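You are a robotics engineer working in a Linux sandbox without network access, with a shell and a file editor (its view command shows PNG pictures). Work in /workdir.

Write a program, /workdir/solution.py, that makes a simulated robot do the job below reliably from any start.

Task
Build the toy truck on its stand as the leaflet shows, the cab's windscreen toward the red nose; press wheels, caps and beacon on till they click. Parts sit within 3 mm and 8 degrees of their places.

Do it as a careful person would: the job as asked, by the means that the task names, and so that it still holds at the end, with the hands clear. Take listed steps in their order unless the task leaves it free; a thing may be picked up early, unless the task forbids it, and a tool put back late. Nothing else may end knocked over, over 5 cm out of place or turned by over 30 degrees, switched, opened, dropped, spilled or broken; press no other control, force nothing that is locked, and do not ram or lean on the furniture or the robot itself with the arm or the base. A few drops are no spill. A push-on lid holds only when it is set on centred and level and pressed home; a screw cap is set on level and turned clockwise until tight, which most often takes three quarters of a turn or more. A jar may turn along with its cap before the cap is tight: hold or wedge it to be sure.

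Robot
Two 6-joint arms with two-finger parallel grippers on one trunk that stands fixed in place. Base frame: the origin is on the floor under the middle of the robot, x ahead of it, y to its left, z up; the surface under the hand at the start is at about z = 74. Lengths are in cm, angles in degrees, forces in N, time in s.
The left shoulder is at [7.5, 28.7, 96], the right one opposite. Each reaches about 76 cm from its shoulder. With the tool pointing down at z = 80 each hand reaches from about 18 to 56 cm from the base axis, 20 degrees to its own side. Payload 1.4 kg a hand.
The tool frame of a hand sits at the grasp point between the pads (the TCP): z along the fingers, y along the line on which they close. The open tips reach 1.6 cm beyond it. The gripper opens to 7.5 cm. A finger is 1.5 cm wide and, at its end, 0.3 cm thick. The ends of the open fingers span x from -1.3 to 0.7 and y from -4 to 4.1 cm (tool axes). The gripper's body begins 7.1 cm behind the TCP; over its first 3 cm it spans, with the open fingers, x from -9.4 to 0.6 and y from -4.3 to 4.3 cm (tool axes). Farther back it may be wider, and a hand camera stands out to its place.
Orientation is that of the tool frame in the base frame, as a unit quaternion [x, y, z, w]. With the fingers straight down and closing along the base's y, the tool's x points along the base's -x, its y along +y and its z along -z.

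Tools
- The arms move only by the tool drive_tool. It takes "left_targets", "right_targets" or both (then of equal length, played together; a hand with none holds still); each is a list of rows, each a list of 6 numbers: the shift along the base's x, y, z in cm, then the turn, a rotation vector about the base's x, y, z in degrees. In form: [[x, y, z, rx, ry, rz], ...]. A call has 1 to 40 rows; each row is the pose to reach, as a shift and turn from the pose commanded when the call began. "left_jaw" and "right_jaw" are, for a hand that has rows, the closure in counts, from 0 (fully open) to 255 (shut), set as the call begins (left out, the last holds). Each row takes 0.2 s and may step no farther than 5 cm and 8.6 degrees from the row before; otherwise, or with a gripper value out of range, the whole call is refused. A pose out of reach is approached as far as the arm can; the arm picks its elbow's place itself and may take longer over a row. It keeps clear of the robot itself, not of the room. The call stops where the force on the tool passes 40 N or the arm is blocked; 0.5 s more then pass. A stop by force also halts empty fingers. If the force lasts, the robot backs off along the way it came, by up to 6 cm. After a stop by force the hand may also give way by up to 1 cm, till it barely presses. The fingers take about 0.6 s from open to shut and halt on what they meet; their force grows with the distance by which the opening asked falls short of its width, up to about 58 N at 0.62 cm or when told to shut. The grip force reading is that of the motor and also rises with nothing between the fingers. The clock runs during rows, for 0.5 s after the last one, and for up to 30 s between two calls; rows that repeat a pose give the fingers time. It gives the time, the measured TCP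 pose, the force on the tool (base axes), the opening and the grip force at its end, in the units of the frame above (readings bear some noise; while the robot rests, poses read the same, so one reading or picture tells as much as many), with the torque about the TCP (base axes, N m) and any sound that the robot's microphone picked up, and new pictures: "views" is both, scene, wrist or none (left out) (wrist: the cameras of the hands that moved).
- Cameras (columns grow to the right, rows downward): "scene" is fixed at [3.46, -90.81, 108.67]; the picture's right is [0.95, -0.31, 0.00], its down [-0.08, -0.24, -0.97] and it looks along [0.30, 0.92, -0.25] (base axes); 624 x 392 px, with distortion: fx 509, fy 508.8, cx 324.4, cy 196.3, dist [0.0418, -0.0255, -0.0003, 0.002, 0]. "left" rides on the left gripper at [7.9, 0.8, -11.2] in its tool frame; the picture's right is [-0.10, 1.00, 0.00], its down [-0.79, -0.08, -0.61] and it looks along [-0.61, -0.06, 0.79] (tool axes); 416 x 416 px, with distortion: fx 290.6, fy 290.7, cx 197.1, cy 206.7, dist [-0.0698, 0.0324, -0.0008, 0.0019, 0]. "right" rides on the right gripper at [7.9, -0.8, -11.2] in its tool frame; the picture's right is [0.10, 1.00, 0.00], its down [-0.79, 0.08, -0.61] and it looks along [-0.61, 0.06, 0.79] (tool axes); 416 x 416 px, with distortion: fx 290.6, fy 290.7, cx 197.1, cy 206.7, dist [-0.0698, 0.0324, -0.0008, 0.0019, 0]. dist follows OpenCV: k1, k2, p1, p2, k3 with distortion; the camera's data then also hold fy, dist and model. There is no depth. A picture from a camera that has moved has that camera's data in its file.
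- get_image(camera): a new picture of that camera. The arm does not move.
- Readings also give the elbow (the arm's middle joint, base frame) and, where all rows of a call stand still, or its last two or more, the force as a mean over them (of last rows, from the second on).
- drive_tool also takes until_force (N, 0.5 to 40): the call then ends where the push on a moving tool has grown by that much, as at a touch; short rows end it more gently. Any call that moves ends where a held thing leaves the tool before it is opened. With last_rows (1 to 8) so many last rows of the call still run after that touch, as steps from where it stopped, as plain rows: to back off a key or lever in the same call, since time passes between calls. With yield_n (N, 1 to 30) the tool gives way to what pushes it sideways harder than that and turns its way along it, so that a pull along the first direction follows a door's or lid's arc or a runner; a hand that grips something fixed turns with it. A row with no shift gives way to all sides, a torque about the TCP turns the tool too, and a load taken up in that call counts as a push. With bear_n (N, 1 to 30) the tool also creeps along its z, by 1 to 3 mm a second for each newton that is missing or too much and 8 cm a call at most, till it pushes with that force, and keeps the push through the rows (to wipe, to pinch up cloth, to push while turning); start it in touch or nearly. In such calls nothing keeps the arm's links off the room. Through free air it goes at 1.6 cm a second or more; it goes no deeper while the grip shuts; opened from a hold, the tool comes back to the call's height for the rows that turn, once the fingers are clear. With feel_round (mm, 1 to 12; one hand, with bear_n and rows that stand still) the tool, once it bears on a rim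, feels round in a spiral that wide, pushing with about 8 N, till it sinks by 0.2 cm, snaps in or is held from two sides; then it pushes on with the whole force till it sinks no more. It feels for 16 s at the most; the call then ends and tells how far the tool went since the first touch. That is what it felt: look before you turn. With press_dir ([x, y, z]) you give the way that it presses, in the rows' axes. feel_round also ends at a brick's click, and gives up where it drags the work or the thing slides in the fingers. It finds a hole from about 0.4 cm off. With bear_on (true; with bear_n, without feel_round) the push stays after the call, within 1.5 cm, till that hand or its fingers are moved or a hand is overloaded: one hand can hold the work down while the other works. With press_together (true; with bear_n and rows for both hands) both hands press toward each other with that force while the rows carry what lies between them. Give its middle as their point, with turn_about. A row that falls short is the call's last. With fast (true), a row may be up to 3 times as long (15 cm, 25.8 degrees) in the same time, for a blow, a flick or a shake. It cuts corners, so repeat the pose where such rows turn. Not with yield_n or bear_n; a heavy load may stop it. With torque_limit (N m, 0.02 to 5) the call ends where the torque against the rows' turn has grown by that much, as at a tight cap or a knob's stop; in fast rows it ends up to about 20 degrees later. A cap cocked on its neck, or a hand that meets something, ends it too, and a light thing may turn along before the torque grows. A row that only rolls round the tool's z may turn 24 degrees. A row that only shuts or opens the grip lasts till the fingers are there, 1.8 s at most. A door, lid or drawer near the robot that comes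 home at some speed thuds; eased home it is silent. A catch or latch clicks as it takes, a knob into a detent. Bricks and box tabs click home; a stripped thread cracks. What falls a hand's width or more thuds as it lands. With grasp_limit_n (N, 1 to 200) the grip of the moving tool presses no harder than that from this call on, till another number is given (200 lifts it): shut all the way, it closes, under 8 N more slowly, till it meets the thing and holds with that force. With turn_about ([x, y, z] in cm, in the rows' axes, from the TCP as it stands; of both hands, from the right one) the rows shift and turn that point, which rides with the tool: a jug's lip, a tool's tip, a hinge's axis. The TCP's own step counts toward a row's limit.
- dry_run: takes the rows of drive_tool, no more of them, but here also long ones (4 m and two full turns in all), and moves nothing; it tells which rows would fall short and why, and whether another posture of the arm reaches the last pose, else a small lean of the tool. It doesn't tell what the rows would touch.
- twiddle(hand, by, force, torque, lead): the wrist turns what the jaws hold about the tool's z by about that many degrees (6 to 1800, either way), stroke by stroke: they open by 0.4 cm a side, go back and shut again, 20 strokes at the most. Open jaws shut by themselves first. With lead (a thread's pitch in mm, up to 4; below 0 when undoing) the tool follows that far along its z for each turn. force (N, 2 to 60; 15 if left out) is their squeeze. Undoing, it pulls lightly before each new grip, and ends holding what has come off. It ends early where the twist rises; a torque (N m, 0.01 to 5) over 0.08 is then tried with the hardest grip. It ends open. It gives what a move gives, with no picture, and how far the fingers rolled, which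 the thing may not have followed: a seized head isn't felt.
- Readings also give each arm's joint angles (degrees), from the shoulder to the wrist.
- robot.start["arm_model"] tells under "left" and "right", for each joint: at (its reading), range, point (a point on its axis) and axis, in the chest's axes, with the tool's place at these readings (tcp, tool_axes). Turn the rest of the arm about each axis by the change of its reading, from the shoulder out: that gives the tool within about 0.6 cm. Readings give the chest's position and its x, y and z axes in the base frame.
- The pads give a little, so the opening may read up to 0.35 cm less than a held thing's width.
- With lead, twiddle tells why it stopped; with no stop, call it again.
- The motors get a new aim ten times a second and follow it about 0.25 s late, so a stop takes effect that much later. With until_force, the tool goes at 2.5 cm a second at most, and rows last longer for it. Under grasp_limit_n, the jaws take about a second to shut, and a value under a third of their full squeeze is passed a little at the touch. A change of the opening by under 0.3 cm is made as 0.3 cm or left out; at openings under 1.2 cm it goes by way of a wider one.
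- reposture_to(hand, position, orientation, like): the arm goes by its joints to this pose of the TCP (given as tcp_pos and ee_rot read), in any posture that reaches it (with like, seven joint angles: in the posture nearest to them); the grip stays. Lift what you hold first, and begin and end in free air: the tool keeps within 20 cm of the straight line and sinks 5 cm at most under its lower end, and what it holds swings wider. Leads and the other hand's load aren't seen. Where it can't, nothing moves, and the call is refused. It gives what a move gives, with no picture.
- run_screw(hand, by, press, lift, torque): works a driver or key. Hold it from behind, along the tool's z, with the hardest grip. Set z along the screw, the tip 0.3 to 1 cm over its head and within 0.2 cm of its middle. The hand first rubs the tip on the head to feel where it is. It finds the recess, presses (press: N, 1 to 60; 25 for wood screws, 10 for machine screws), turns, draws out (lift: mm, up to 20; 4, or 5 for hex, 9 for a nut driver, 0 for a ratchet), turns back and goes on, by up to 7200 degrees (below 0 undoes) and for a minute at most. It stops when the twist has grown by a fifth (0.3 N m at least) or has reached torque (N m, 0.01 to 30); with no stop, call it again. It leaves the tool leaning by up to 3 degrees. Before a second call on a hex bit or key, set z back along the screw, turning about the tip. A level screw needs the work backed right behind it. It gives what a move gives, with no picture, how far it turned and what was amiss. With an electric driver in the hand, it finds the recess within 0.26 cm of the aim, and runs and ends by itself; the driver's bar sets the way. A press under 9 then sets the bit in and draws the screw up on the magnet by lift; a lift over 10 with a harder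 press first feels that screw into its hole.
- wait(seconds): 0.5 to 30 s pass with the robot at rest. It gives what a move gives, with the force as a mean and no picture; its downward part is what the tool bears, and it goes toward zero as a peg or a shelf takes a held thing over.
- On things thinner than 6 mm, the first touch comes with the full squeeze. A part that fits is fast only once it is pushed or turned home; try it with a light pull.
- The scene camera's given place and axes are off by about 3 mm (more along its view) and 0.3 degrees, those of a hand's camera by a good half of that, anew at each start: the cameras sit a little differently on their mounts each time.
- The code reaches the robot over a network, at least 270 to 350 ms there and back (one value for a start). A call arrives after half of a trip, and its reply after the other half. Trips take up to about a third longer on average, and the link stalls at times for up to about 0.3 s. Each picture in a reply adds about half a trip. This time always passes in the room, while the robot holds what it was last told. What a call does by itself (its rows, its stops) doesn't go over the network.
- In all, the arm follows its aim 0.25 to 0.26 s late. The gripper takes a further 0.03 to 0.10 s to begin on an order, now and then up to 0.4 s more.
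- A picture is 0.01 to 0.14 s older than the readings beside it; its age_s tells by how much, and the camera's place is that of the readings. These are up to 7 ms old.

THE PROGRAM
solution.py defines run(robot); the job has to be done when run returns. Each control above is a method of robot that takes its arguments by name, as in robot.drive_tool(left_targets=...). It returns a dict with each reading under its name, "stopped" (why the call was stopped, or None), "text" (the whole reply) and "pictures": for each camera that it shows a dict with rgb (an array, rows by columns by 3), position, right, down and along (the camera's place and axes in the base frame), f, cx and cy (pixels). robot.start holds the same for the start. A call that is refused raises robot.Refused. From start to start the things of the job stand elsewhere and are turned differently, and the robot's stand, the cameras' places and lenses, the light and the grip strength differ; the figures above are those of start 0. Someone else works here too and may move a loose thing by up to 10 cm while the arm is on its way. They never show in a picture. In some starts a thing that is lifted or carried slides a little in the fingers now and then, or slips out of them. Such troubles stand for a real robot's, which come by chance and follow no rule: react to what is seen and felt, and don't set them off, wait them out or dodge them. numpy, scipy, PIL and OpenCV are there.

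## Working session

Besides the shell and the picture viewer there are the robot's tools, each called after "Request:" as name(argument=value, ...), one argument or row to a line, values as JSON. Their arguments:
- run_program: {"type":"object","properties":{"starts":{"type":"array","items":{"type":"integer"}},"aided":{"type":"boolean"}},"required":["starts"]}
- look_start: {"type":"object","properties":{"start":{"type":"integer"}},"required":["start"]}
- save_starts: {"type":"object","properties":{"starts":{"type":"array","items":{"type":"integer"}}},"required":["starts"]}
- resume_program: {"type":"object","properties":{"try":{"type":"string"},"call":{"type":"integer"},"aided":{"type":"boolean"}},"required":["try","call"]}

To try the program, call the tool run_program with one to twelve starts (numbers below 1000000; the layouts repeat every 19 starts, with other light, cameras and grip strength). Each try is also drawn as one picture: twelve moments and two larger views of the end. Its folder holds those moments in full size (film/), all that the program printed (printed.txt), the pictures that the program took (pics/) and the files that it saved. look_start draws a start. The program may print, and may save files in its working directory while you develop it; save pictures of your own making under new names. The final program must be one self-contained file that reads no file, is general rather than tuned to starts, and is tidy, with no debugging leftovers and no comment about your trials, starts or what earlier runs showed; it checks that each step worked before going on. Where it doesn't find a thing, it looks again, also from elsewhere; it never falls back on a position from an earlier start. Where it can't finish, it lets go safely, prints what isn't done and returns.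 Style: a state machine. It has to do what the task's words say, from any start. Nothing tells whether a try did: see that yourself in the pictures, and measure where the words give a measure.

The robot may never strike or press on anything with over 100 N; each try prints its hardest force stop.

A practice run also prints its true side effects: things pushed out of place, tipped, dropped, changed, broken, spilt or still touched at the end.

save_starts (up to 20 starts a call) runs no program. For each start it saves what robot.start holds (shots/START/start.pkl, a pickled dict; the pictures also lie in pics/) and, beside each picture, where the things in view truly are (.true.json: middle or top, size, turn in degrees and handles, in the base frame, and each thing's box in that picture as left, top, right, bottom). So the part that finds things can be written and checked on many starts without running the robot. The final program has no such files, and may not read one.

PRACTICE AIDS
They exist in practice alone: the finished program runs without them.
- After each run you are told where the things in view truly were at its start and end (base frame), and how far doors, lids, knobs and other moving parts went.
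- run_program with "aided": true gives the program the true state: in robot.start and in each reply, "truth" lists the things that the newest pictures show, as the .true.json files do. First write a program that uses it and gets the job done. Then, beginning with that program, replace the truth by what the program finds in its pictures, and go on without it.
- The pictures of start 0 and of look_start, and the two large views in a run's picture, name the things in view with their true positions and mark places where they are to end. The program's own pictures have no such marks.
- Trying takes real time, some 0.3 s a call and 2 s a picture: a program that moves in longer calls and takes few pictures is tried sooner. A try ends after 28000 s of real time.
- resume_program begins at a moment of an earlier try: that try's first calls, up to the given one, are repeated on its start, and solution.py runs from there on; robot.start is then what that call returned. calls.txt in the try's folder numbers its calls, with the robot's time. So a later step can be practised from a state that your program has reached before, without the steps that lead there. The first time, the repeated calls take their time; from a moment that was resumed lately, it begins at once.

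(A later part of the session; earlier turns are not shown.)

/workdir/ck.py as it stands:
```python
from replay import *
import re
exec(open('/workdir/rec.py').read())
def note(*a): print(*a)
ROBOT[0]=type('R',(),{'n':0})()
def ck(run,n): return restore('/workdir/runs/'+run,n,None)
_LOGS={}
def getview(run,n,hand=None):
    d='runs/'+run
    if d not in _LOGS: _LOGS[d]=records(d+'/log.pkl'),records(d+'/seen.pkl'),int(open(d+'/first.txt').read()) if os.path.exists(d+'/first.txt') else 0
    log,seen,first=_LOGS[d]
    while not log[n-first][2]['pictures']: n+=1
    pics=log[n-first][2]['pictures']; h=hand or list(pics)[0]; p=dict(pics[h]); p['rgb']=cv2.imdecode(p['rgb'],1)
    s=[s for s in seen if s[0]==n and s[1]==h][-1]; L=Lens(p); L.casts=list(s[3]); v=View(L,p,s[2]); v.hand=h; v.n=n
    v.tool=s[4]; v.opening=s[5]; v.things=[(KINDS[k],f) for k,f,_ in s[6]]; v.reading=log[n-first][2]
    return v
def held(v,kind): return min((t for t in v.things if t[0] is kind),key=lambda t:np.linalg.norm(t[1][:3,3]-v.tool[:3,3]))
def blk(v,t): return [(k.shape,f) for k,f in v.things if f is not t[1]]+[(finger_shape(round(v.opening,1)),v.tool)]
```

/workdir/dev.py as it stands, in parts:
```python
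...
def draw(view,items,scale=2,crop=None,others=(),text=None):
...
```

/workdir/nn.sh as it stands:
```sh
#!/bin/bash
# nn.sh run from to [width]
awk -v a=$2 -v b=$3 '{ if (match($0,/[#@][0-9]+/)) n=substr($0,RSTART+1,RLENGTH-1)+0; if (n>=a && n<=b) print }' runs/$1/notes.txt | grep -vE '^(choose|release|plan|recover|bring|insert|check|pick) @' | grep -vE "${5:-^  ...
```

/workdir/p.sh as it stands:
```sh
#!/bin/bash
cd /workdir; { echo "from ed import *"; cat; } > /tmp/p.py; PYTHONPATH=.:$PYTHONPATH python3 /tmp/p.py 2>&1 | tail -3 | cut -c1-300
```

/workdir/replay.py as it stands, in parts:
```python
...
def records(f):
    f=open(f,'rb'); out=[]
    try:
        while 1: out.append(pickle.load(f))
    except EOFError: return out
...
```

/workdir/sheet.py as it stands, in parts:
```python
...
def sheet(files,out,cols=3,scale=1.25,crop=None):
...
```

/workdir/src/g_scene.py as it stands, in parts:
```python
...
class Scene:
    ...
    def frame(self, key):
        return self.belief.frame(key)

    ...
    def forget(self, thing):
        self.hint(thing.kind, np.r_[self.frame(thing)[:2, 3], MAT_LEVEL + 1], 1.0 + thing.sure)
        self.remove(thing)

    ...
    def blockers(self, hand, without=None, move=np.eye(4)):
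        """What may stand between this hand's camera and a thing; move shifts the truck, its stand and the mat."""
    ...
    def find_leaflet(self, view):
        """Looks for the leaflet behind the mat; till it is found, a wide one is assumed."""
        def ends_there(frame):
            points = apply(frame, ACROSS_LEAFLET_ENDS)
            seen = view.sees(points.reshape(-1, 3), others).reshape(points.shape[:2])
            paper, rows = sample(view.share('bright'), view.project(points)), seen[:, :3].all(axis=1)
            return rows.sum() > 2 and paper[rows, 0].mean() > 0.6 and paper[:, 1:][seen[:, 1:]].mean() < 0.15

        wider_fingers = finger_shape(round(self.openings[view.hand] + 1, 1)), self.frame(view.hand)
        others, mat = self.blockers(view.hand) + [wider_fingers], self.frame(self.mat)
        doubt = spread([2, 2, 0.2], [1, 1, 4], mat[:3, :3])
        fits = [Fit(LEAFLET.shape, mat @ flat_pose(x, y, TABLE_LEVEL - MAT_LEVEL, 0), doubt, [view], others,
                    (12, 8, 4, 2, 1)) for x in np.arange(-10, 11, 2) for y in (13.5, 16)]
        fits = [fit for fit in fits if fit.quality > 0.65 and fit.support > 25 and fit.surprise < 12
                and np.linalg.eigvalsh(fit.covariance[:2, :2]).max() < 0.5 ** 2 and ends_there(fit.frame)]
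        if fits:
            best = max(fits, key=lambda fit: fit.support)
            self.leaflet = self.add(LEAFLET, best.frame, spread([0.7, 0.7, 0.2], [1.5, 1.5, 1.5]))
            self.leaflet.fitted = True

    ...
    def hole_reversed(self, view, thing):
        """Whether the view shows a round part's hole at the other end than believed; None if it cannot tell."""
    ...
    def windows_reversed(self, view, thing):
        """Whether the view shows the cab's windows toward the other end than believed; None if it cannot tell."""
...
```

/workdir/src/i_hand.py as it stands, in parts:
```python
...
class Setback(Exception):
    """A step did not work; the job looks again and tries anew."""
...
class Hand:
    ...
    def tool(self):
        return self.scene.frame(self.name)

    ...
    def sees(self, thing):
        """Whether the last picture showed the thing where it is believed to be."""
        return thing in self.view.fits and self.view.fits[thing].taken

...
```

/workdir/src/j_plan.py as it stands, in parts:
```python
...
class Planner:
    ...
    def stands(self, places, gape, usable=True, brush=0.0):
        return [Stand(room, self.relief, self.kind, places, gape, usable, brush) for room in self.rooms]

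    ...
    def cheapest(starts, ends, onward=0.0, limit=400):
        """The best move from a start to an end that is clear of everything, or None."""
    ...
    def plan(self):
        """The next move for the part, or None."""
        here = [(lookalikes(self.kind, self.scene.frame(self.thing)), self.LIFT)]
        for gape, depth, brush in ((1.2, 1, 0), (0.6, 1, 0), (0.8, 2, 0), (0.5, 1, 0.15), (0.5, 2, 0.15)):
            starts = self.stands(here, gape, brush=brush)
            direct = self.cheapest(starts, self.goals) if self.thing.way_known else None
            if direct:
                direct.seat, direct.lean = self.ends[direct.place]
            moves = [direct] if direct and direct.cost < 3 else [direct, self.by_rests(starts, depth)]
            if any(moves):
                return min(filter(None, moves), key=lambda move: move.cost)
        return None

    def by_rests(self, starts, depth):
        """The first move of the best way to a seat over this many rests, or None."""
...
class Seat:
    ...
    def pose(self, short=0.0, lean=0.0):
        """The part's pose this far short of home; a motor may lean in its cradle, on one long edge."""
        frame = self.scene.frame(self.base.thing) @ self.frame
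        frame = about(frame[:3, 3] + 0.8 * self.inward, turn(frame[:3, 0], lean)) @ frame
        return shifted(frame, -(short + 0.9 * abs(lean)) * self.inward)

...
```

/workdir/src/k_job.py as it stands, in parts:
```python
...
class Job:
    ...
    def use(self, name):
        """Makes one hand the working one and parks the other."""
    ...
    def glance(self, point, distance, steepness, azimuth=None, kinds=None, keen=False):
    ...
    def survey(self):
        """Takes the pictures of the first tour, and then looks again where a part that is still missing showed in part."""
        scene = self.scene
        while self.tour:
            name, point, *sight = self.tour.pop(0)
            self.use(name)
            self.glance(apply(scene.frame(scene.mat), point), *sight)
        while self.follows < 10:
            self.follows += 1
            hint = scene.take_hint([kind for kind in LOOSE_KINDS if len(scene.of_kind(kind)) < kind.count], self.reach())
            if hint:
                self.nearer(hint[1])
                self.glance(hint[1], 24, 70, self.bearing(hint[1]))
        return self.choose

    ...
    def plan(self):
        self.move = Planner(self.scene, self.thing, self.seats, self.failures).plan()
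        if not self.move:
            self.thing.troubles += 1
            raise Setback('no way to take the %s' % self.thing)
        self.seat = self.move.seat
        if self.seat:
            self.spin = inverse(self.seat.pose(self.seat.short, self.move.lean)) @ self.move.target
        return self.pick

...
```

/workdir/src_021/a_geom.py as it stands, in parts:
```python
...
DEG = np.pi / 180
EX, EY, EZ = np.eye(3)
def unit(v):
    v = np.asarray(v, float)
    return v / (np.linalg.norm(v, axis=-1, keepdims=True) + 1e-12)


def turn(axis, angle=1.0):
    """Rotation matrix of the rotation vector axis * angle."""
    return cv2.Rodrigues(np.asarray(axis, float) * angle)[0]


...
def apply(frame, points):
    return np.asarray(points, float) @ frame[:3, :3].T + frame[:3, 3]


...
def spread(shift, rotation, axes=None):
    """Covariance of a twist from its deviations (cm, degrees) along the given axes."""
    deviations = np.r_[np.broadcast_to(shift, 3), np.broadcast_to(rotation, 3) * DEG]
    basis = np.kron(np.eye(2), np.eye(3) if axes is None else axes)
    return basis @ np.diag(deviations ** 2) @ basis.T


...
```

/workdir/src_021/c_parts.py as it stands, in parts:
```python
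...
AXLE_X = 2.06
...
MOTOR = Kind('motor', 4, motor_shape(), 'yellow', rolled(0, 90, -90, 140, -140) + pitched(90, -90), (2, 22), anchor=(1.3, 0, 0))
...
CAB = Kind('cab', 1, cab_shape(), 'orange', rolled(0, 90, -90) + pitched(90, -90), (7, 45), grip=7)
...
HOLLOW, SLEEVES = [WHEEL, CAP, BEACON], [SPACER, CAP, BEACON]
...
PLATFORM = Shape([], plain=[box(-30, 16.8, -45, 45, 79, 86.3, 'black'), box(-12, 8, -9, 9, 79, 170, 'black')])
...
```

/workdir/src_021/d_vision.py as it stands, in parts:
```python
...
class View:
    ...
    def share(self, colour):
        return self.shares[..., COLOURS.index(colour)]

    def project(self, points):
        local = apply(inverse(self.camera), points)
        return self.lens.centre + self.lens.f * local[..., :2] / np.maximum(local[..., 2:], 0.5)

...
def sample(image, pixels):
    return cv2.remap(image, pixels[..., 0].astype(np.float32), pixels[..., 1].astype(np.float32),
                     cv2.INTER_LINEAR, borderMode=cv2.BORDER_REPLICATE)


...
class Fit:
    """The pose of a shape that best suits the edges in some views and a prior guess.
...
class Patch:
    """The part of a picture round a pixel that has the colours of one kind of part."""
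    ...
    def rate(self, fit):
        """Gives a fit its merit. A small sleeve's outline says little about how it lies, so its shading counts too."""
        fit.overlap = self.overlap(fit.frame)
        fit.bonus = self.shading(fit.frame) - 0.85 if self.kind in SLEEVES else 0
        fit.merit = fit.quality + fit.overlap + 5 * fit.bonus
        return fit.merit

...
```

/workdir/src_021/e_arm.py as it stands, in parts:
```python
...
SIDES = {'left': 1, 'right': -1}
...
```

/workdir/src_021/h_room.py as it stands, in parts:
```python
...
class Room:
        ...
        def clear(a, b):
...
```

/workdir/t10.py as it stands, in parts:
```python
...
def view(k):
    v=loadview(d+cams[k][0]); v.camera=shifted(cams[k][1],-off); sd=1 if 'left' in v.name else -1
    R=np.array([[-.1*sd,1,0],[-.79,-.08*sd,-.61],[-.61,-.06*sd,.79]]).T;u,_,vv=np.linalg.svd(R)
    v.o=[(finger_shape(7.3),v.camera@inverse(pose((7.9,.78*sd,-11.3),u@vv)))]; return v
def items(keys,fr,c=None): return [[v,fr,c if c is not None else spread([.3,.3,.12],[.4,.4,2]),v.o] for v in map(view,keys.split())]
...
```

View /workdir/v/a.png

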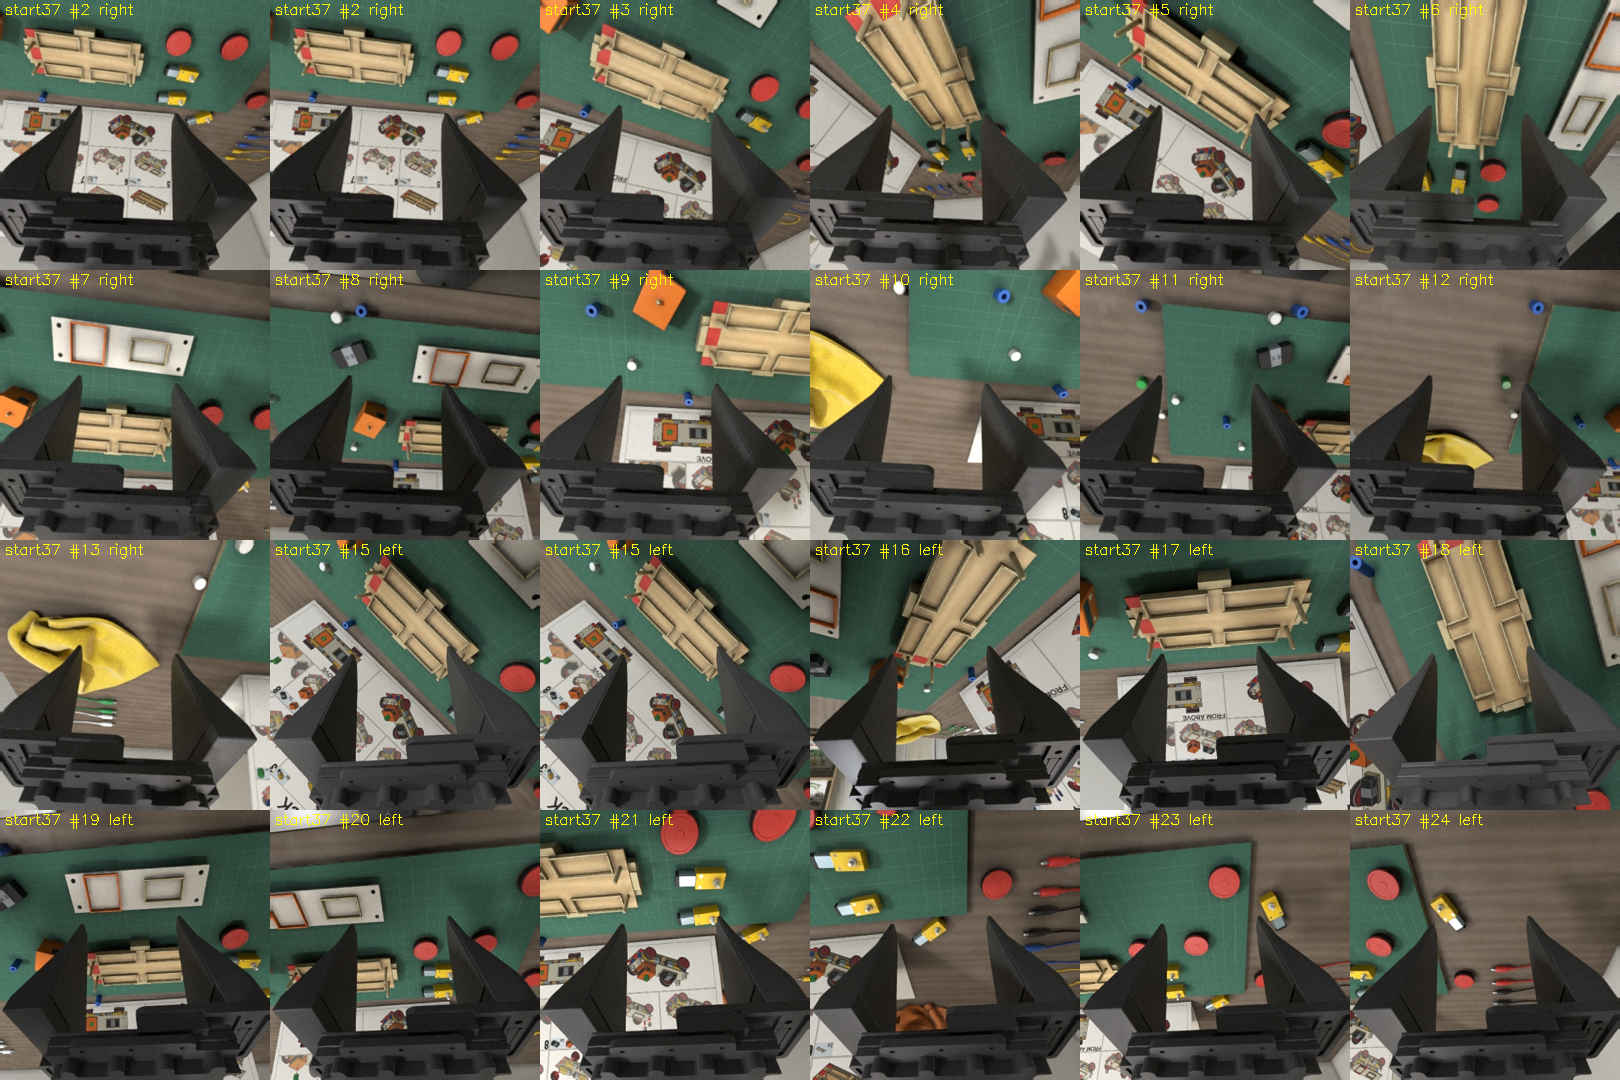

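```bash
cd /workdir && export OMP_NUM_THREADS=1 OPENBLAS_NUM_THREADS=1; sed -n 370,382p src/d_vision.py; cat > t91.py <<'E'
from ck import *
run=sys.argv[1].replace('_','_start'); job,st=ck(run,int(sys.argv[2])); sc=job.scene; t=job.thing; F=sc.frame(t); ims=[]
for n in map(int,sys.argv[3:]):
    v=getview(run,n); th=min((x for x in v.things if x[0] is MOTOR),key=lambda x:np.linalg.norm(x[1][:3,3]-F[:3,3])); others=[(PLATFORM,np.eye(4))]+blk(v,th)
    G=th[1]; pixel=v.project(apply(G,MOTOR.anchor)); P=Patch(v,MOTOR,pixel,others); res=[]
    for roll in range(0,360,30):
        g=G@pose(rotation=turn(EX,roll*DEG)); f=Fit(MOTOR.shape,g,spread([1,1,.5],[15,15,15]),[v],others,(5,3,1.5,.9)); m=P.rate(f); res.append((m,roll,f))
    print(n,' '.join('%d:%.2f(q%.2f o%.2f z%.2f)'%(r,m,f.quality,f.overlap,f.frame[2,2]) for m,r,f in res))
    b=max(res,key=lambda x:x[0])[2]; print('   best',b.frame[:3,3],b.frame[:3,2],apply(b.frame,MOTOR.shape.middle)); c=pixel.astype(int); ims.append(draw(v,[(MOTOR.shape,b.frame)],2.5,[c[0]-70,c[1]-60,c[0]+70,c[1]+60]))
sheet(ims,'v/a.png',4,1)
E
python3 t91.py 023_47 131 127 128 130 24
```

```text
    def rate(self, fit):
        """Gives a fit its merit. A small sleeve's outline says little about how it lies, so its shading counts too."""
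        fit.overlap = self.overlap(fit.frame)
        fit.bonus = self.shading(fit.frame) - 0.85 if self.kind in SLEEVES else 0
        fit.merit = fit.quality + fit.overlap + 5 * fit.bonus
        return fit.merit

    def filling(self, frame):
        """The share of what shows of the shape at this pose that has its colours."""
        mask = np.zeros(self.clear.shape, np.uint8)
        silhouette(self.view, self.shape, frame, mask, 1, self.corner)
        mask = (mask & self.clear) > 0
        return (self.own[mask].sum() + 20) / (mask.sum() + 20)
127 0:1.40(q0.47 o0.93 z-0.37) 30:1.28(q0.36 o0.92 z-0.30) 60:1.44(q0.51 o0.93 z0.75) 90:1.53(q0.60 o0.94 z0.90) 120:1.55(q0.61 o0.94 z0.91) 150:1.42(q0.49 o0.93 z0.77) 180:1.38(q0.46 o0.92 z0.64) 210:1.22(q0.32 o0.90 z0.30) 240:1.44(q0.51 o0.93 z-0.75) 270:1.50(q0.57 o0.94 z-0.88) 300:1.55(q0.61 o0.94 z-0.92) 330:1.45(q0.52 o0.93 z-0.75)
   best [49.98 42.96 75.33] [-0.19 -0.35 -0.92] [49.86 42.73 74.73]
128 0:1.62(q0.69 o0.93 z-0.88) 30:1.52(q0.58 o0.94 z-0.99) 60:1.56(q0.61 o0.95 z-0.62) 90:1.35(q0.41 o0.94 z-0.39) 120:1.59(q0.64 o0.94 z-0.01) 150:1.66(q0.71 o0.95 z0.88) 180:1.66(q0.71 o0.95 z0.88) 210:1.48(q0.54 o0.95 z0.99) 240:1.25(q0.36 o0.89 z0.85) 270:1.33(q0.40 o0.93 z0.39) 300:1.52(q0.60 o0.91 z0.01) 330:1.62(q0.68 o0.93 z-0.88)
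   best [50.   43.02 75.31] [0.24 0.41 0.88] [50.16 43.29 75.88]
130 0:1.50(q0.56 o0.94 z-0.88) 30:1.55(q0.61 o0.94 z-0.92) 60:1.45(q0.52 o0.93 z-0.76) 90:1.40(q0.48 o0.92 z-0.37) 120:1.26(q0.34 o0.92 z-0.31) 150:1.45(q0.52 o0.93 z0.74) 180:1.53(q0.59 o0.94 z0.90) 210:1.54(q0.61 o0.94 z0.92) 240:1.42(q0.49 o0.93 z0.77) 270:1.37(q0.46 o0.91 z0.37) 300:1.21(q0.32 o0.89 z0.31) 330:1.45(q0.52 o0.93 z-0.75)
   best [49.99 42.96 75.32] [-0.19 -0.35 -0.92] [49.87 42.73 74.72]
24 0:1.61(q0.75 o0.86 z1.00) 30:1.36(q0.55 o0.81 z0.97) 60:1.14(q0.35 o0.80 z0.52) 90:1.22(q0.47 o0.76 z0.06) 120:1.52(q0.74 o0.79 z-0.40) 150:1.40(q0.56 o0.84 z-0.84) 180:1.63(q0.77 o0.86 z-1.00) 210:1.61(q0.76 o0.85 z-1.00) 240:1.31(q0.50 o0.81 z-0.63) 270:1.15(q0.39 o0.76 z-0.01) 300:1.30(q0.54 o0.77 z0.49) 330:1.37(q0.53 o0.84 z0.83)
   best [59.13 24.12 75.85] [ 0.02  0.02 -1.  ] [59.14 24.14 75.2 ]
```

View /workdir/v/a.png

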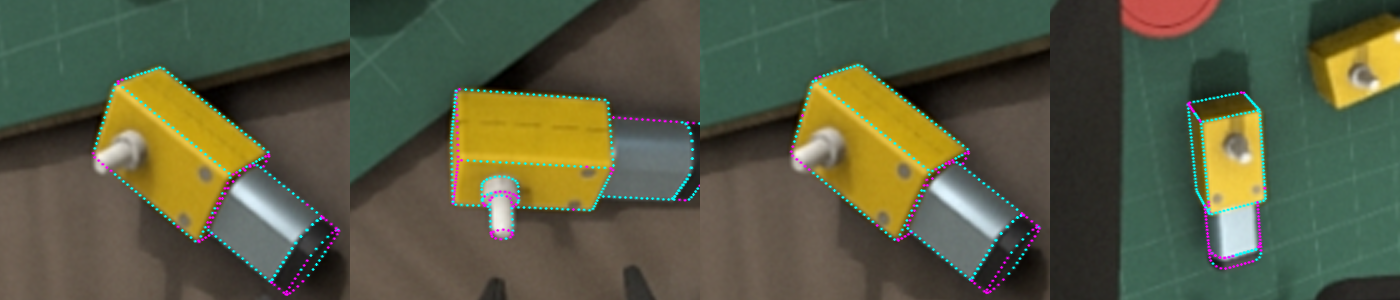

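```bash
cd /workdir && export OMP_NUM_THREADS=1 OPENBLAS_NUM_THREADS=1; sed -n '/    def hole_reversed/,$p' src/g_scene.py; grep -n "HALF_TURNS\|^HOLLOW\|^SLEEVES" src/*.py; cat > t92.py <<'E'
from ck import *
import ck as CK, glob
R=[]
for d in sorted(glob.glob('runs/023_start*'))[:9]:
    run=d[5:]; CK._LOGS.clear(); seen=records(d+'/seen.pkl')
    for s in seen[10:130]:
        if not any(k=='motor' and t for k,_,t in s[6]): continue
        v=getview(run,s[0],s[1])
        for th,(k,F,t) in zip(v.things,s[6]):
            if k=='motor' and t and np.linalg.norm(F[:3,3]-v.camera[:3,3])<26:
                facing=F[:3,2]@unit(v.camera[:3,3]-apply(F,(AXLE_X,0,0))); hub=apply(F,[(AXLE_X,0,.95*np.sign(facing))])
                if v.sees(hub,blk(v,th))[0]:
                    y=sample(v.share('yellow'),v.project(hub)[None]).mean(); ring=sample(v.share('yellow'),v.project(apply(F,[(.4,0,.93*np.sign(facing)),(.9,0,.93*np.sign(facing))]))[None]).mean()
                    R.append((facing,y,ring,run[9:],s[0],np.linalg.norm(F[:3,3]-v.tool[:3,3])<3.5 and v.opening<6.4))
pickle.dump(R,open('/tmp/ax.pkl','wb'))
for lo,hi in ((-1,-.5),(-.5,-.3),(-.3,-.15),(.15,.3),(.3,.5),(.5,1)):
    X=[r for r in R if lo<r[0]<hi and r[2]>.7]; y=np.array([r[1] for r in X])
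    if len(X): print(lo,hi,len(X),sum(lo<r[0]<hi for r in R),np.percentile(y,[0,2,10,50,90,98,100]).round(2),[(r[3],r[4],round(r[1],2),bool(r[5])) for r in X if (r[1]>.5)==(lo>0)][:10])
E
python3 t92.py
```

```text
    def hole_reversed(self, view, thing):
        """Whether the view shows a round part's hole at the other end than believed; None if it cannot tell."""
        frame = self.frame(thing)
        facing = unit(view.camera[:3, 3] - frame[:3, 3]) @ frame[:3, 2]
        middles = np.r_[[(0, 0)], circle(0.1, count=6), circle(0.2, count=10)]
        spots = middles[:, None] + np.r_[circle(0.08, count=10), circle(0.42, count=10)]
        points = apply(frame, np.dstack([spots, np.full(spots.shape[:2], np.sign(facing) * thing.shape.half[2])]))
        if abs(facing) < 0.4 or not view.sees(points[0], self.blockers(view.hand, thing)).all():
            return None
        light = sample(view.smooth, view.project(points)).max(axis=2)
        darkest = (light[:, :10].mean(axis=1) / (np.percentile(light[:, 10:], 25, axis=1) + 1e-6)).min()
        if darkest < (0.6 if self.holder(thing) else 0.88):
            return bool(facing > 0)
        closed = not self.holder(thing) and darkest > (0.93 if abs(facing) > 0.55 else 0.97)
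        return bool(facing < 0) if closed else None

    def windows_reversed(self, view, thing):
        """Whether the view shows the cab's windows toward the other end than believed; None if it cannot tell."""
        others, votes = self.blockers(view.hand, thing), 0
        for sense, frame in ((1, self.frame(thing)), (-1, self.frame(thing) @ HALF_TURNS[CAB])):
            points, normals = apply(frame, WINDOWS[:, :3]), WINDOWS[:, 3:] @ frame[:3, :3].T
            shown = ((unit(view.camera[:3, 3] - points) * normals).sum(axis=1) > 0.2) & view.sees(points, others)
            votes += sense * (2 * sample(view.share('orange'), view.project(points)[None])[0] - 1) @ shown
        return bool(votes > 0) if abs(votes) > 2 else None

    def check_ends(self, view, thing):
        """Turns a part's estimate round if the view shows it the other way round. Tells whether it did."""
        if thing.kind not in HALF_TURNS:
            return False
        wrong = self.windows_reversed(view, thing) if thing.kind is CAB else self.hole_reversed(view, thing)
        thing.ends_known = thing.ends_known or wrong is not None
        if wrong:
            self.belief.values[thing] = self.belief.values[thing] @ HALF_TURNS[thing.kind]
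        return bool(wrong)

    def grasp(self, hand, thing, axis):
        """The fingers have shut on a part: that centres it and turns this axis of it across them."""
        self.belief.hand_over(thing, hand)
        held = self.belief.values[thing]
        axis = unit(held[1, :3] * [1, 1, 0]) if thing.kind.spun and abs(axis[2]) < 0.5 else axis
        held = pose(held[:3, 3] * [1, 0, 1], swing(held[:3, :3] @ axis, EY) @ held[:3, :3])
        self.belief.values[thing] = held
        self.belief.loosen(thing, spread([0.06, 1, 0.03], [20, 1.5, 20]))
        self.belief.absorb(thing, hand, np.eye(4), held, np.diag([0, 0.02 ** -2, 0, (0.5 * DEG) ** -2, 0, (0.5 * DEG) ** -2]),
                           np.zeros(6), alone=True)
src/c_parts.py:163:HOLLOW, SLEEVES = [WHEEL, CAP, BEACON], [SPACER, CAP, BEACON]
src/c_parts.py:164:HALF_TURNS = {kind: pose(rotation=turn(EZ if kind is CAB else EX, np.pi)) for kind in HOLLOW + [CAB]}
src/g_scene.py:36:        return self.ends_known or self.kind not in HALF_TURNS
src/g_scene.py:520:        for sense, frame in ((1, self.frame(thing)), (-1, self.frame(thing) @ HALF_TURNS[CAB])):
src/g_scene.py:528:        if thing.kind not in HALF_TURNS:
src/g_scene.py:533:            self.belief.values[thing] = self.belief.values[thing] @ HALF_TURNS[thing.kind]
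src/k_job.py:361:            half_turn = HALF_TURNS[seat.kind]
-1 -0.5 36 41 [0. 0. 0. 1. 1. 1. 1.] [('33', 57, np.float32(0.0), False), ('33', 100, np.float32(0.0), False), ('47', 128, np.float32(0.0), False), ('47', 130, np.float32(0.0), False), ('47', 132, np.float32(0.0), False), ('47', 134, np.float32(0.0), False), ('47', 136, np.float32(0.0), False), ('47', 138, np.float32(0.0), False), ('47', 140, np.float32(0.0), False), ('47', 142, np.float32(0.0), False)]
-0.5 -0.3 62 65 [0.99 0.99 1.   1.   1.   1.   1.  ] []
-0.3 -0.15 88 88 [0.7  0.82 0.99 1.   1.   1.   1.  ] []
0.15 0.3 62 81 [0.   0.   0.   0.   0.91 1.   1.  ] [('22', 77, np.float32(0.92), False), ('22', 78, np.float32(1.0), False), ('22', 82, np.float32(1.0), False), ('24', 36, np.float32(0.73), False), ('24', 39, np.float32(0.93), True), ('24', 40, np.float32(0.85), True), ('31', 31, np.float32(1.0), False), ('32', 116, np.float32(0.73), False), ('32', 119, np.float32(1.0), True), ('32', 120, np.float32(0.98), True)]
0.3 0.5 58 65 [0.   0.   0.   0.   0.05 0.22 0.28] []
0.5 1 243 263 [0.   0.   0.   0.   0.   0.   0.06] []
```

```bash
cd /workdir && ./p.sh <<'E'
sub('c_parts','for kind in HOLLOW + [CAB]}','for kind in HOLLOW + [CAB, MOTOR]}')
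sub('g_scene','''    def check_ends(self, view, thing):''','''    def axle_reversed(self, view, thing):
        """Whether the view shows a motor's axle on the other face than believed; from the side, its outline has told."""
        frame = self.frame(thing)
        facing = unit(view.camera[:3, 3] - apply(frame, (AXLE_X, 0, 0))) @ frame[:3, 2]
        points = apply(frame, [(along, 0, 0.95 * np.sign(facing)) for along in (AXLE_X, 0.9, 0.4)])
        if abs(facing) < 0.33:
            return False
        hub, *face = sample(view.share('yellow'), view.project(points)[None])[0]
        if min(face) < 0.5 or 0.3 < hub < 0.7 or not view.sees(points, self.blockers(view.hand, thing)).all():
            return None
        return bool((hub > 0.5) == (facing > 0))

    def check_ends(self, view, thing):''')
sub('g_scene','''        wrong = self.windows_reversed(view, thing) if thing.kind is CAB else self.hole_reversed(view, thing)
''','''        wrong = {CAB: self.windows_reversed, MOTOR: self.axle_reversed}.get(thing.kind, self.hole_reversed)(view, thing)
''')
sub('g_scene','paper[:, 1:][seen[:, 1:]].mean() < 0.15','paper[:, 1:][seen[:, 1:]].mean() < 0.3')
sub('g_scene','.max() < 0.5 ** 2 and ends_there','.max() < 0.6 ** 2 and ends_there')
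sub('k_job','''        while self.follows < 10:''','''        for azimuth, (name, side) in product((0, 40), SIDES.items()):
            if not scene.leaflet:
                self.use(name)
                self.glance(apply(scene.frame(scene.mat), (-19 * side, 10, 0)), 27, 60, side * azimuth)
        while self.follows < 10:''')
sub('k_job','''        """Takes the pictures of the first tour, and then looks again where a part that is still missing showed in part."""''','''        """Takes the pictures of the first tour, and then looks again for the leaflet's ends and for parts that showed in part."""''')
sub('k_job','''            self.thing.troubles += 1
            raise Setback('no way to take''','''            self.thing.troubles += 1
            if self.thing.troubles > 1:
                self.scene.forget(self.thing)
            raise Setback('no way to take''')
sub('j_plan','''                return min(filter(None, moves), key=lambda move: move.cost)
        return None
''','''                return min(filter(None, moves), key=lambda move: move.cost)
        rests = self.rests()
        return self.cheapest(starts, self.stands([(frames, self.LIFT) for frames, _, _ in rests], 0.8)) if rests else None
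''')
sub('j_plan','''        """The next move for the part, or None."""''','''        """The next move for the part; if no way to a seat shows, any move to a free place on the mat; else None."""''')
E
./nn.sh 023_start33 455 600 150 | head -120
```

```text
 I jaws #456 1.18 57.1 
 I mouth cap #463 off [0.04 0.03 1.16] ang 0.2 F [-3. 4. 4.] w 1.18 
 I adv #464 off [0.06 0.05 1.12] ang 0.3 F [-1. 2. 14.] w 1.18 
 I adv #465 off [-0.11 0.06 1.39] ang 0.6 F [4. -5. -1.] w 1.18 
 I mouth cap #466 off [-0.02 -0.03 1.17] ang 0.1 F [-2. 4. 8.] w 1.18 
 I adv #467 off [-0.01 -0.01 1.12] ang 0.2 F [-0. 0. 16.] w 1.18 
 I adv #468 off [-0.07 -0.02 1.4] ang 0.3 F [5. -5. 3.] w 1.18 
 I mouth cap #470 off [0.01 -0.03 1.16] ang 0.2 F [-2. 3. 8.] w 1.18 
 I adv #471 off [0.03 -0.02 1.14] ang 0.3 F [3. -4. 16.] w 1.18 
 I adv #472 off [0. -0.05 1.36] ang 0.2 F [4. -5. 5.] w 1.18 
 I mouth cap #478 off [0.02 -0. 1.18] ang 0.5 F [-1. 3. 14.] w 1.18 
 I adv #479 off [0.03 0. 1.15] ang 0.3 F [-0. 0. 21.] w 1.18 
 I adv #480 off [-0.02 -0.06 1.38] ang 0.5 F [-2. 2. 11.] w 1.18 
 I mouth cap #484 off [0.03 -0.01 1.18] ang 0.3 F [0. 0. 15.] w 1.18 
 I adv #485 off [0.04 0.01 1.14] ang 0.3 F [3. -3. 21.] w 1.18 
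 I adv #486 off [0.05 0.03 1.37] ang 0.4 F [4. -5. 11.] w 1.18 
 I mouth cap #491 off [-0. -0.02 1.18] ang 0.2 F [-1. 2. 20.] w 1.18 
 I adv #492 off [0.01 -0.02 1.17] ang 0.5 F [2. -1. 27.] w 1.18 
 I adv #493 off [-0.07 0.04 1.41] ang 0.4 F [4. -2. 18.] w 1.18 
 SETBACK @493 insert: the cap does not go in
put_down @494 cap right
 I adv #496 off [47.25 -1.73 -6.04] ang 0.4 F [1. -1. 1.] w 1.18 
study @498 cap right
 move cap right w 1.3 cost 1.4 z [0.13 -0.13 -0.98] [0.14 -0.12 -0.98] from [42.8 -46.7 74.7] to [46.2 0.3 80.6] seat
 I jaws #503 1.16 56.8 
 I mouth cap #508 off [-0.02 -0.03 1.32] ang 0.3 F [0. 2. 7.] w 1.16 
 I adv #509 off [0.08 -0.12 1.26] ang 0.0 F [0. 1. 17.] w 1.16 
 I adv #510 off [0.12 -0.15 1.46] ang 0.1 F [6. -5. 4.] w 1.16 
 SETBACK @522 insert: the cap does not line up with its place
put_down @523 cap right
 I adv #525 off [46.97 -1.92 -5.92] ang 0.9 F [-0. 1. 5.] w 1.16 
study @527 cap right
 move cap right w 1.3 cost 1.7 z [0.15 -0.09 -0.98] [0.1 0.14 -0.99] from [42.6 -46.4 74.7] to [46.2 0.3 80.6] seat
 I jaws #532 1.18 57.0 
 I mouth cap #539 off [0.02 0.06 1.22] ang 0.0 F [-3. 3. 8.] w 1.18 
 I adv #540 off [0.03 0.05 1.19] ang 0.6 F [-1. 2. 17.] w 1.18 
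 I adv #541 off [-0.01 -0.03 1.41] ang 0.5 F [4. -5. 1.] w 1.18 
 I mouth cap #542 off [0.04 -0.02 1.26] ang 0.4 F [-2. 3. 10.] w 1.18 
 I adv #543 off [0.02 0. 1.2] ang 0.5 F [-1. 2. 19.] w 1.18 
 I adv #544 off [-0.02 -0.03 1.39] ang 0.3 F [5. -5. 6.] w 1.18 
 I mouth cap #548 off [0.02 -0.02 1.24] ang 0.5 F [-2. 3. 13.] w 1.18 
 I adv #549 off [0.02 -0.02 1.25] ang 0.6 F [2. -1. 21.] w 1.18 
 I adv #550 off [0.04 -0.01 1.44] ang 0.3 F [2. -2. 11.] w 1.18 
 I mouth cap #555 off [-0. -0. 1.26] ang 0.3 F [-2. 1. 17.] w 1.18 
 I adv #556 off [0.01 0. 1.23] ang 0.0 F [2. -4. 24.] w 1.18 
 I adv #557 off [-0.08 -0.07 1.43] ang 0.0 F [4. -4. 14.] w 1.18 
 I mouth cap #559 off [0.03 -0.01 1.26] ang 0.2 F [-1. 2. 17.] w 1.18 
 I adv #560 off [0.02 0. 1.2] ang 0.7 F [-0. -1. 26.] w 1.18 
 I adv #561 off [-0.12 0.02 1.51] ang 0.5 F [-1. 2. 17.] w 1.18 
 I mouth cap #565 off [-0.01 -0.01 1.26] ang 0.2 F [3. -3. 22.] w 1.18 
 I adv #566 off [0.02 -0.02 1.27] ang 0.5 F [1. -0. 29.] w 1.18 
 I adv #567 off [-0.12 -0.05 1.54] ang 0.1 F [0. -1. 24.] w 1.18 
 SETBACK @567 insert: the cap does not go in
put_down @568 cap right
 #570 drive_tool stop=stopped in row 5 (right hand): the held thing left the tool; the commanded pose is now the measured one
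 I adv #570 off [46.55 -2.2 -5.11] ang 1.2 F [-0. 0. 2.] w 0.00 stopped in row 5 (right hand): the held thing left the tool; the commanded pose is now
study @572 cap right
 move cap right w 1.3 cost 1.4 z [0.18 -0.04 -0.98] [0.16 0.06 -0.99] from [42.4 -45.9 74.7] to [46.2 0.3 80.6] seat
 I jaws #577 1.18 56.4 
 I mouth cap #587 off [0.09 0.05 1.3] ang 0.6 F [-1. 2. 14.] w 1.18 
 I adv #588 off [0.1 0.08 1.24] ang 0.6 F [-0. 0. 22.] w 1.18 
 I adv #589 off [0.05 0.05 1.44] ang 0.3 F [4. -4. 11.] w 1.18 
 I mouth cap #595 off [0.08 0.06 1.31] ang 0.1 F [1. 2. 19.] w 1.18 
 I adv #596 off [0.08 0.08 1.27] ang 0.3 F [4. -2. 27.] w 1.18 
 I adv #597 off [-0.01 0.1 1.51] ang 0.8 F [2. 0. 20.] w 1.18 
```

```bash
cd /workdir && export OMP_NUM_THREADS=1 OPENBLAS_NUM_THREADS=1; ./nn.sh 023_start33 400 457 150; python3 show.py 023_start33 5 1.45 80,60,300,280 420 424 427 430 432 434 436 438 440 442 444 446 459 460 463
```

```text
 I mouth cap #402 off [-0.02 -0.03 1.16] ang 0.3 F [0. -2. 0.] w 1.16 
 I adv #403 off [-0.04 0.02 0.24] ang 0.3 F [-0. 0. 1.] w 1.16 
 I adv #404 off [-0.03 0.01 0.07] ang 0.3 F [-0. 2. 2.] w 1.16 
 I push #405 None [-0. -0. -18.] [-0.06 0. -0.11] heard: snap
 I in #405 off [-0.01 -0.07 -0.01] ang 0.3 F [1. -4. -0.] w 1.16 heard: snap
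 I verdict #407 cap True 0.91872025
 I sits cap #407 off [-0.01 -0.01 -0.01] ang 0.3 F [-0. 0. -2.] w 1.84 
study @407 cap right
 move cap right w 1.3 cost 0.9 z [0. -0. -1.] [-0. -0. -1.] from [35.5 -26.8 75.8] to [45.6 -16.5 80.7] seat
 I jaws #412 1.16 57.2 
 I mouth cap #418 off [-0.04 0.03 1.06] ang 0.2 F [0. -1. 0.] w 1.16 
 I adv #419 off [-0.03 -0.02 0.31] ang 0.1 F [-0. -1. 1.] w 1.16 
 I adv #420 off [-0. -0.03 0.12] ang 0.1 F [0. 1. 1.] w 1.16 
 I push #421 None [-0. -0. -18.] [-0.11 0.12 -0.04] heard: snap
 I in #421 off [-0.12 -0.13 0.06] ang 0.5 F [0. 0. -1.] w 1.16 heard: snap
 I verdict #423 cap True 0.99253744
 I sits cap #423 off [0.02 -0. -0.01] ang 0.2 F [1. -2. -1.] w 1.84 
study @423 cap right
 move cap right w 1.3 cost 0.9 z [0.02 0. -1.] [0. -0. -1.] from [49. -40.3 75.8] to [46.2 0.3 80.7] seat
 I jaws #428 1.18 56.6 
 relocate #432 cap dec:56,82/64/1 sta:49,79/37/0 cha:59,75/35/1 mot:44,81/7/0 mot:43,74/12/1 whe:65,80/34/1 whe:58,83/13/0 whe:55,97/9/0 spa:57,100/6/
 I mouth cap #435 off [-0.03 -0.02 1.16] ang 0.4 F [-1. 3. -0.] w 1.18 
 I adv #436 off [-0.12 0.01 0.4] ang 0.1 F [0. -1. 2.] w 1.18 
 I adv #437 off [-0.01 -0.01 0.14] ang 0.1 F [-0. -1. 1.] w 1.18 
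 I push #438 None [-0. -0. -18.] [0.03 -0.11 -0.27] 
 I push #439 None [-0. -0. -28.] [0.09 -0.1 -0.03] 
 I in #439 off [0.1 0.1 0.06] ang 0.2 F [-0. -1. -0.] w 1.18 
 I verdict #441 cap True 0.99910617
 I sits cap #441 off [0. 0. 0.2] ang 0.0 F [-1. -1. -2.] w 1.86 
press @441 cap right
 I push #447 None [-0. -0. -18.] [-0.13 0.04 -0.31] 
 I push #448 None [-0. -0. -28.] [-0.07 0.04 -0.23] 
 SETBACK @449 press: the cap did not click
 I verdict #450 cap False 0.73053193
 I verdict #451 cap False 0.6976952
 SETBACK @451 check: the cap does not sit in its place
study @451 cap right
 move cap right w 1.3 cost 1.3 z [0.05 -0.19 -0.98] [0.17 -0.02 -0.99] from [42.9 -47. 74.6] to [46.2 0.3 80.7] seat
 I jaws #456 1.18 57.1 
```

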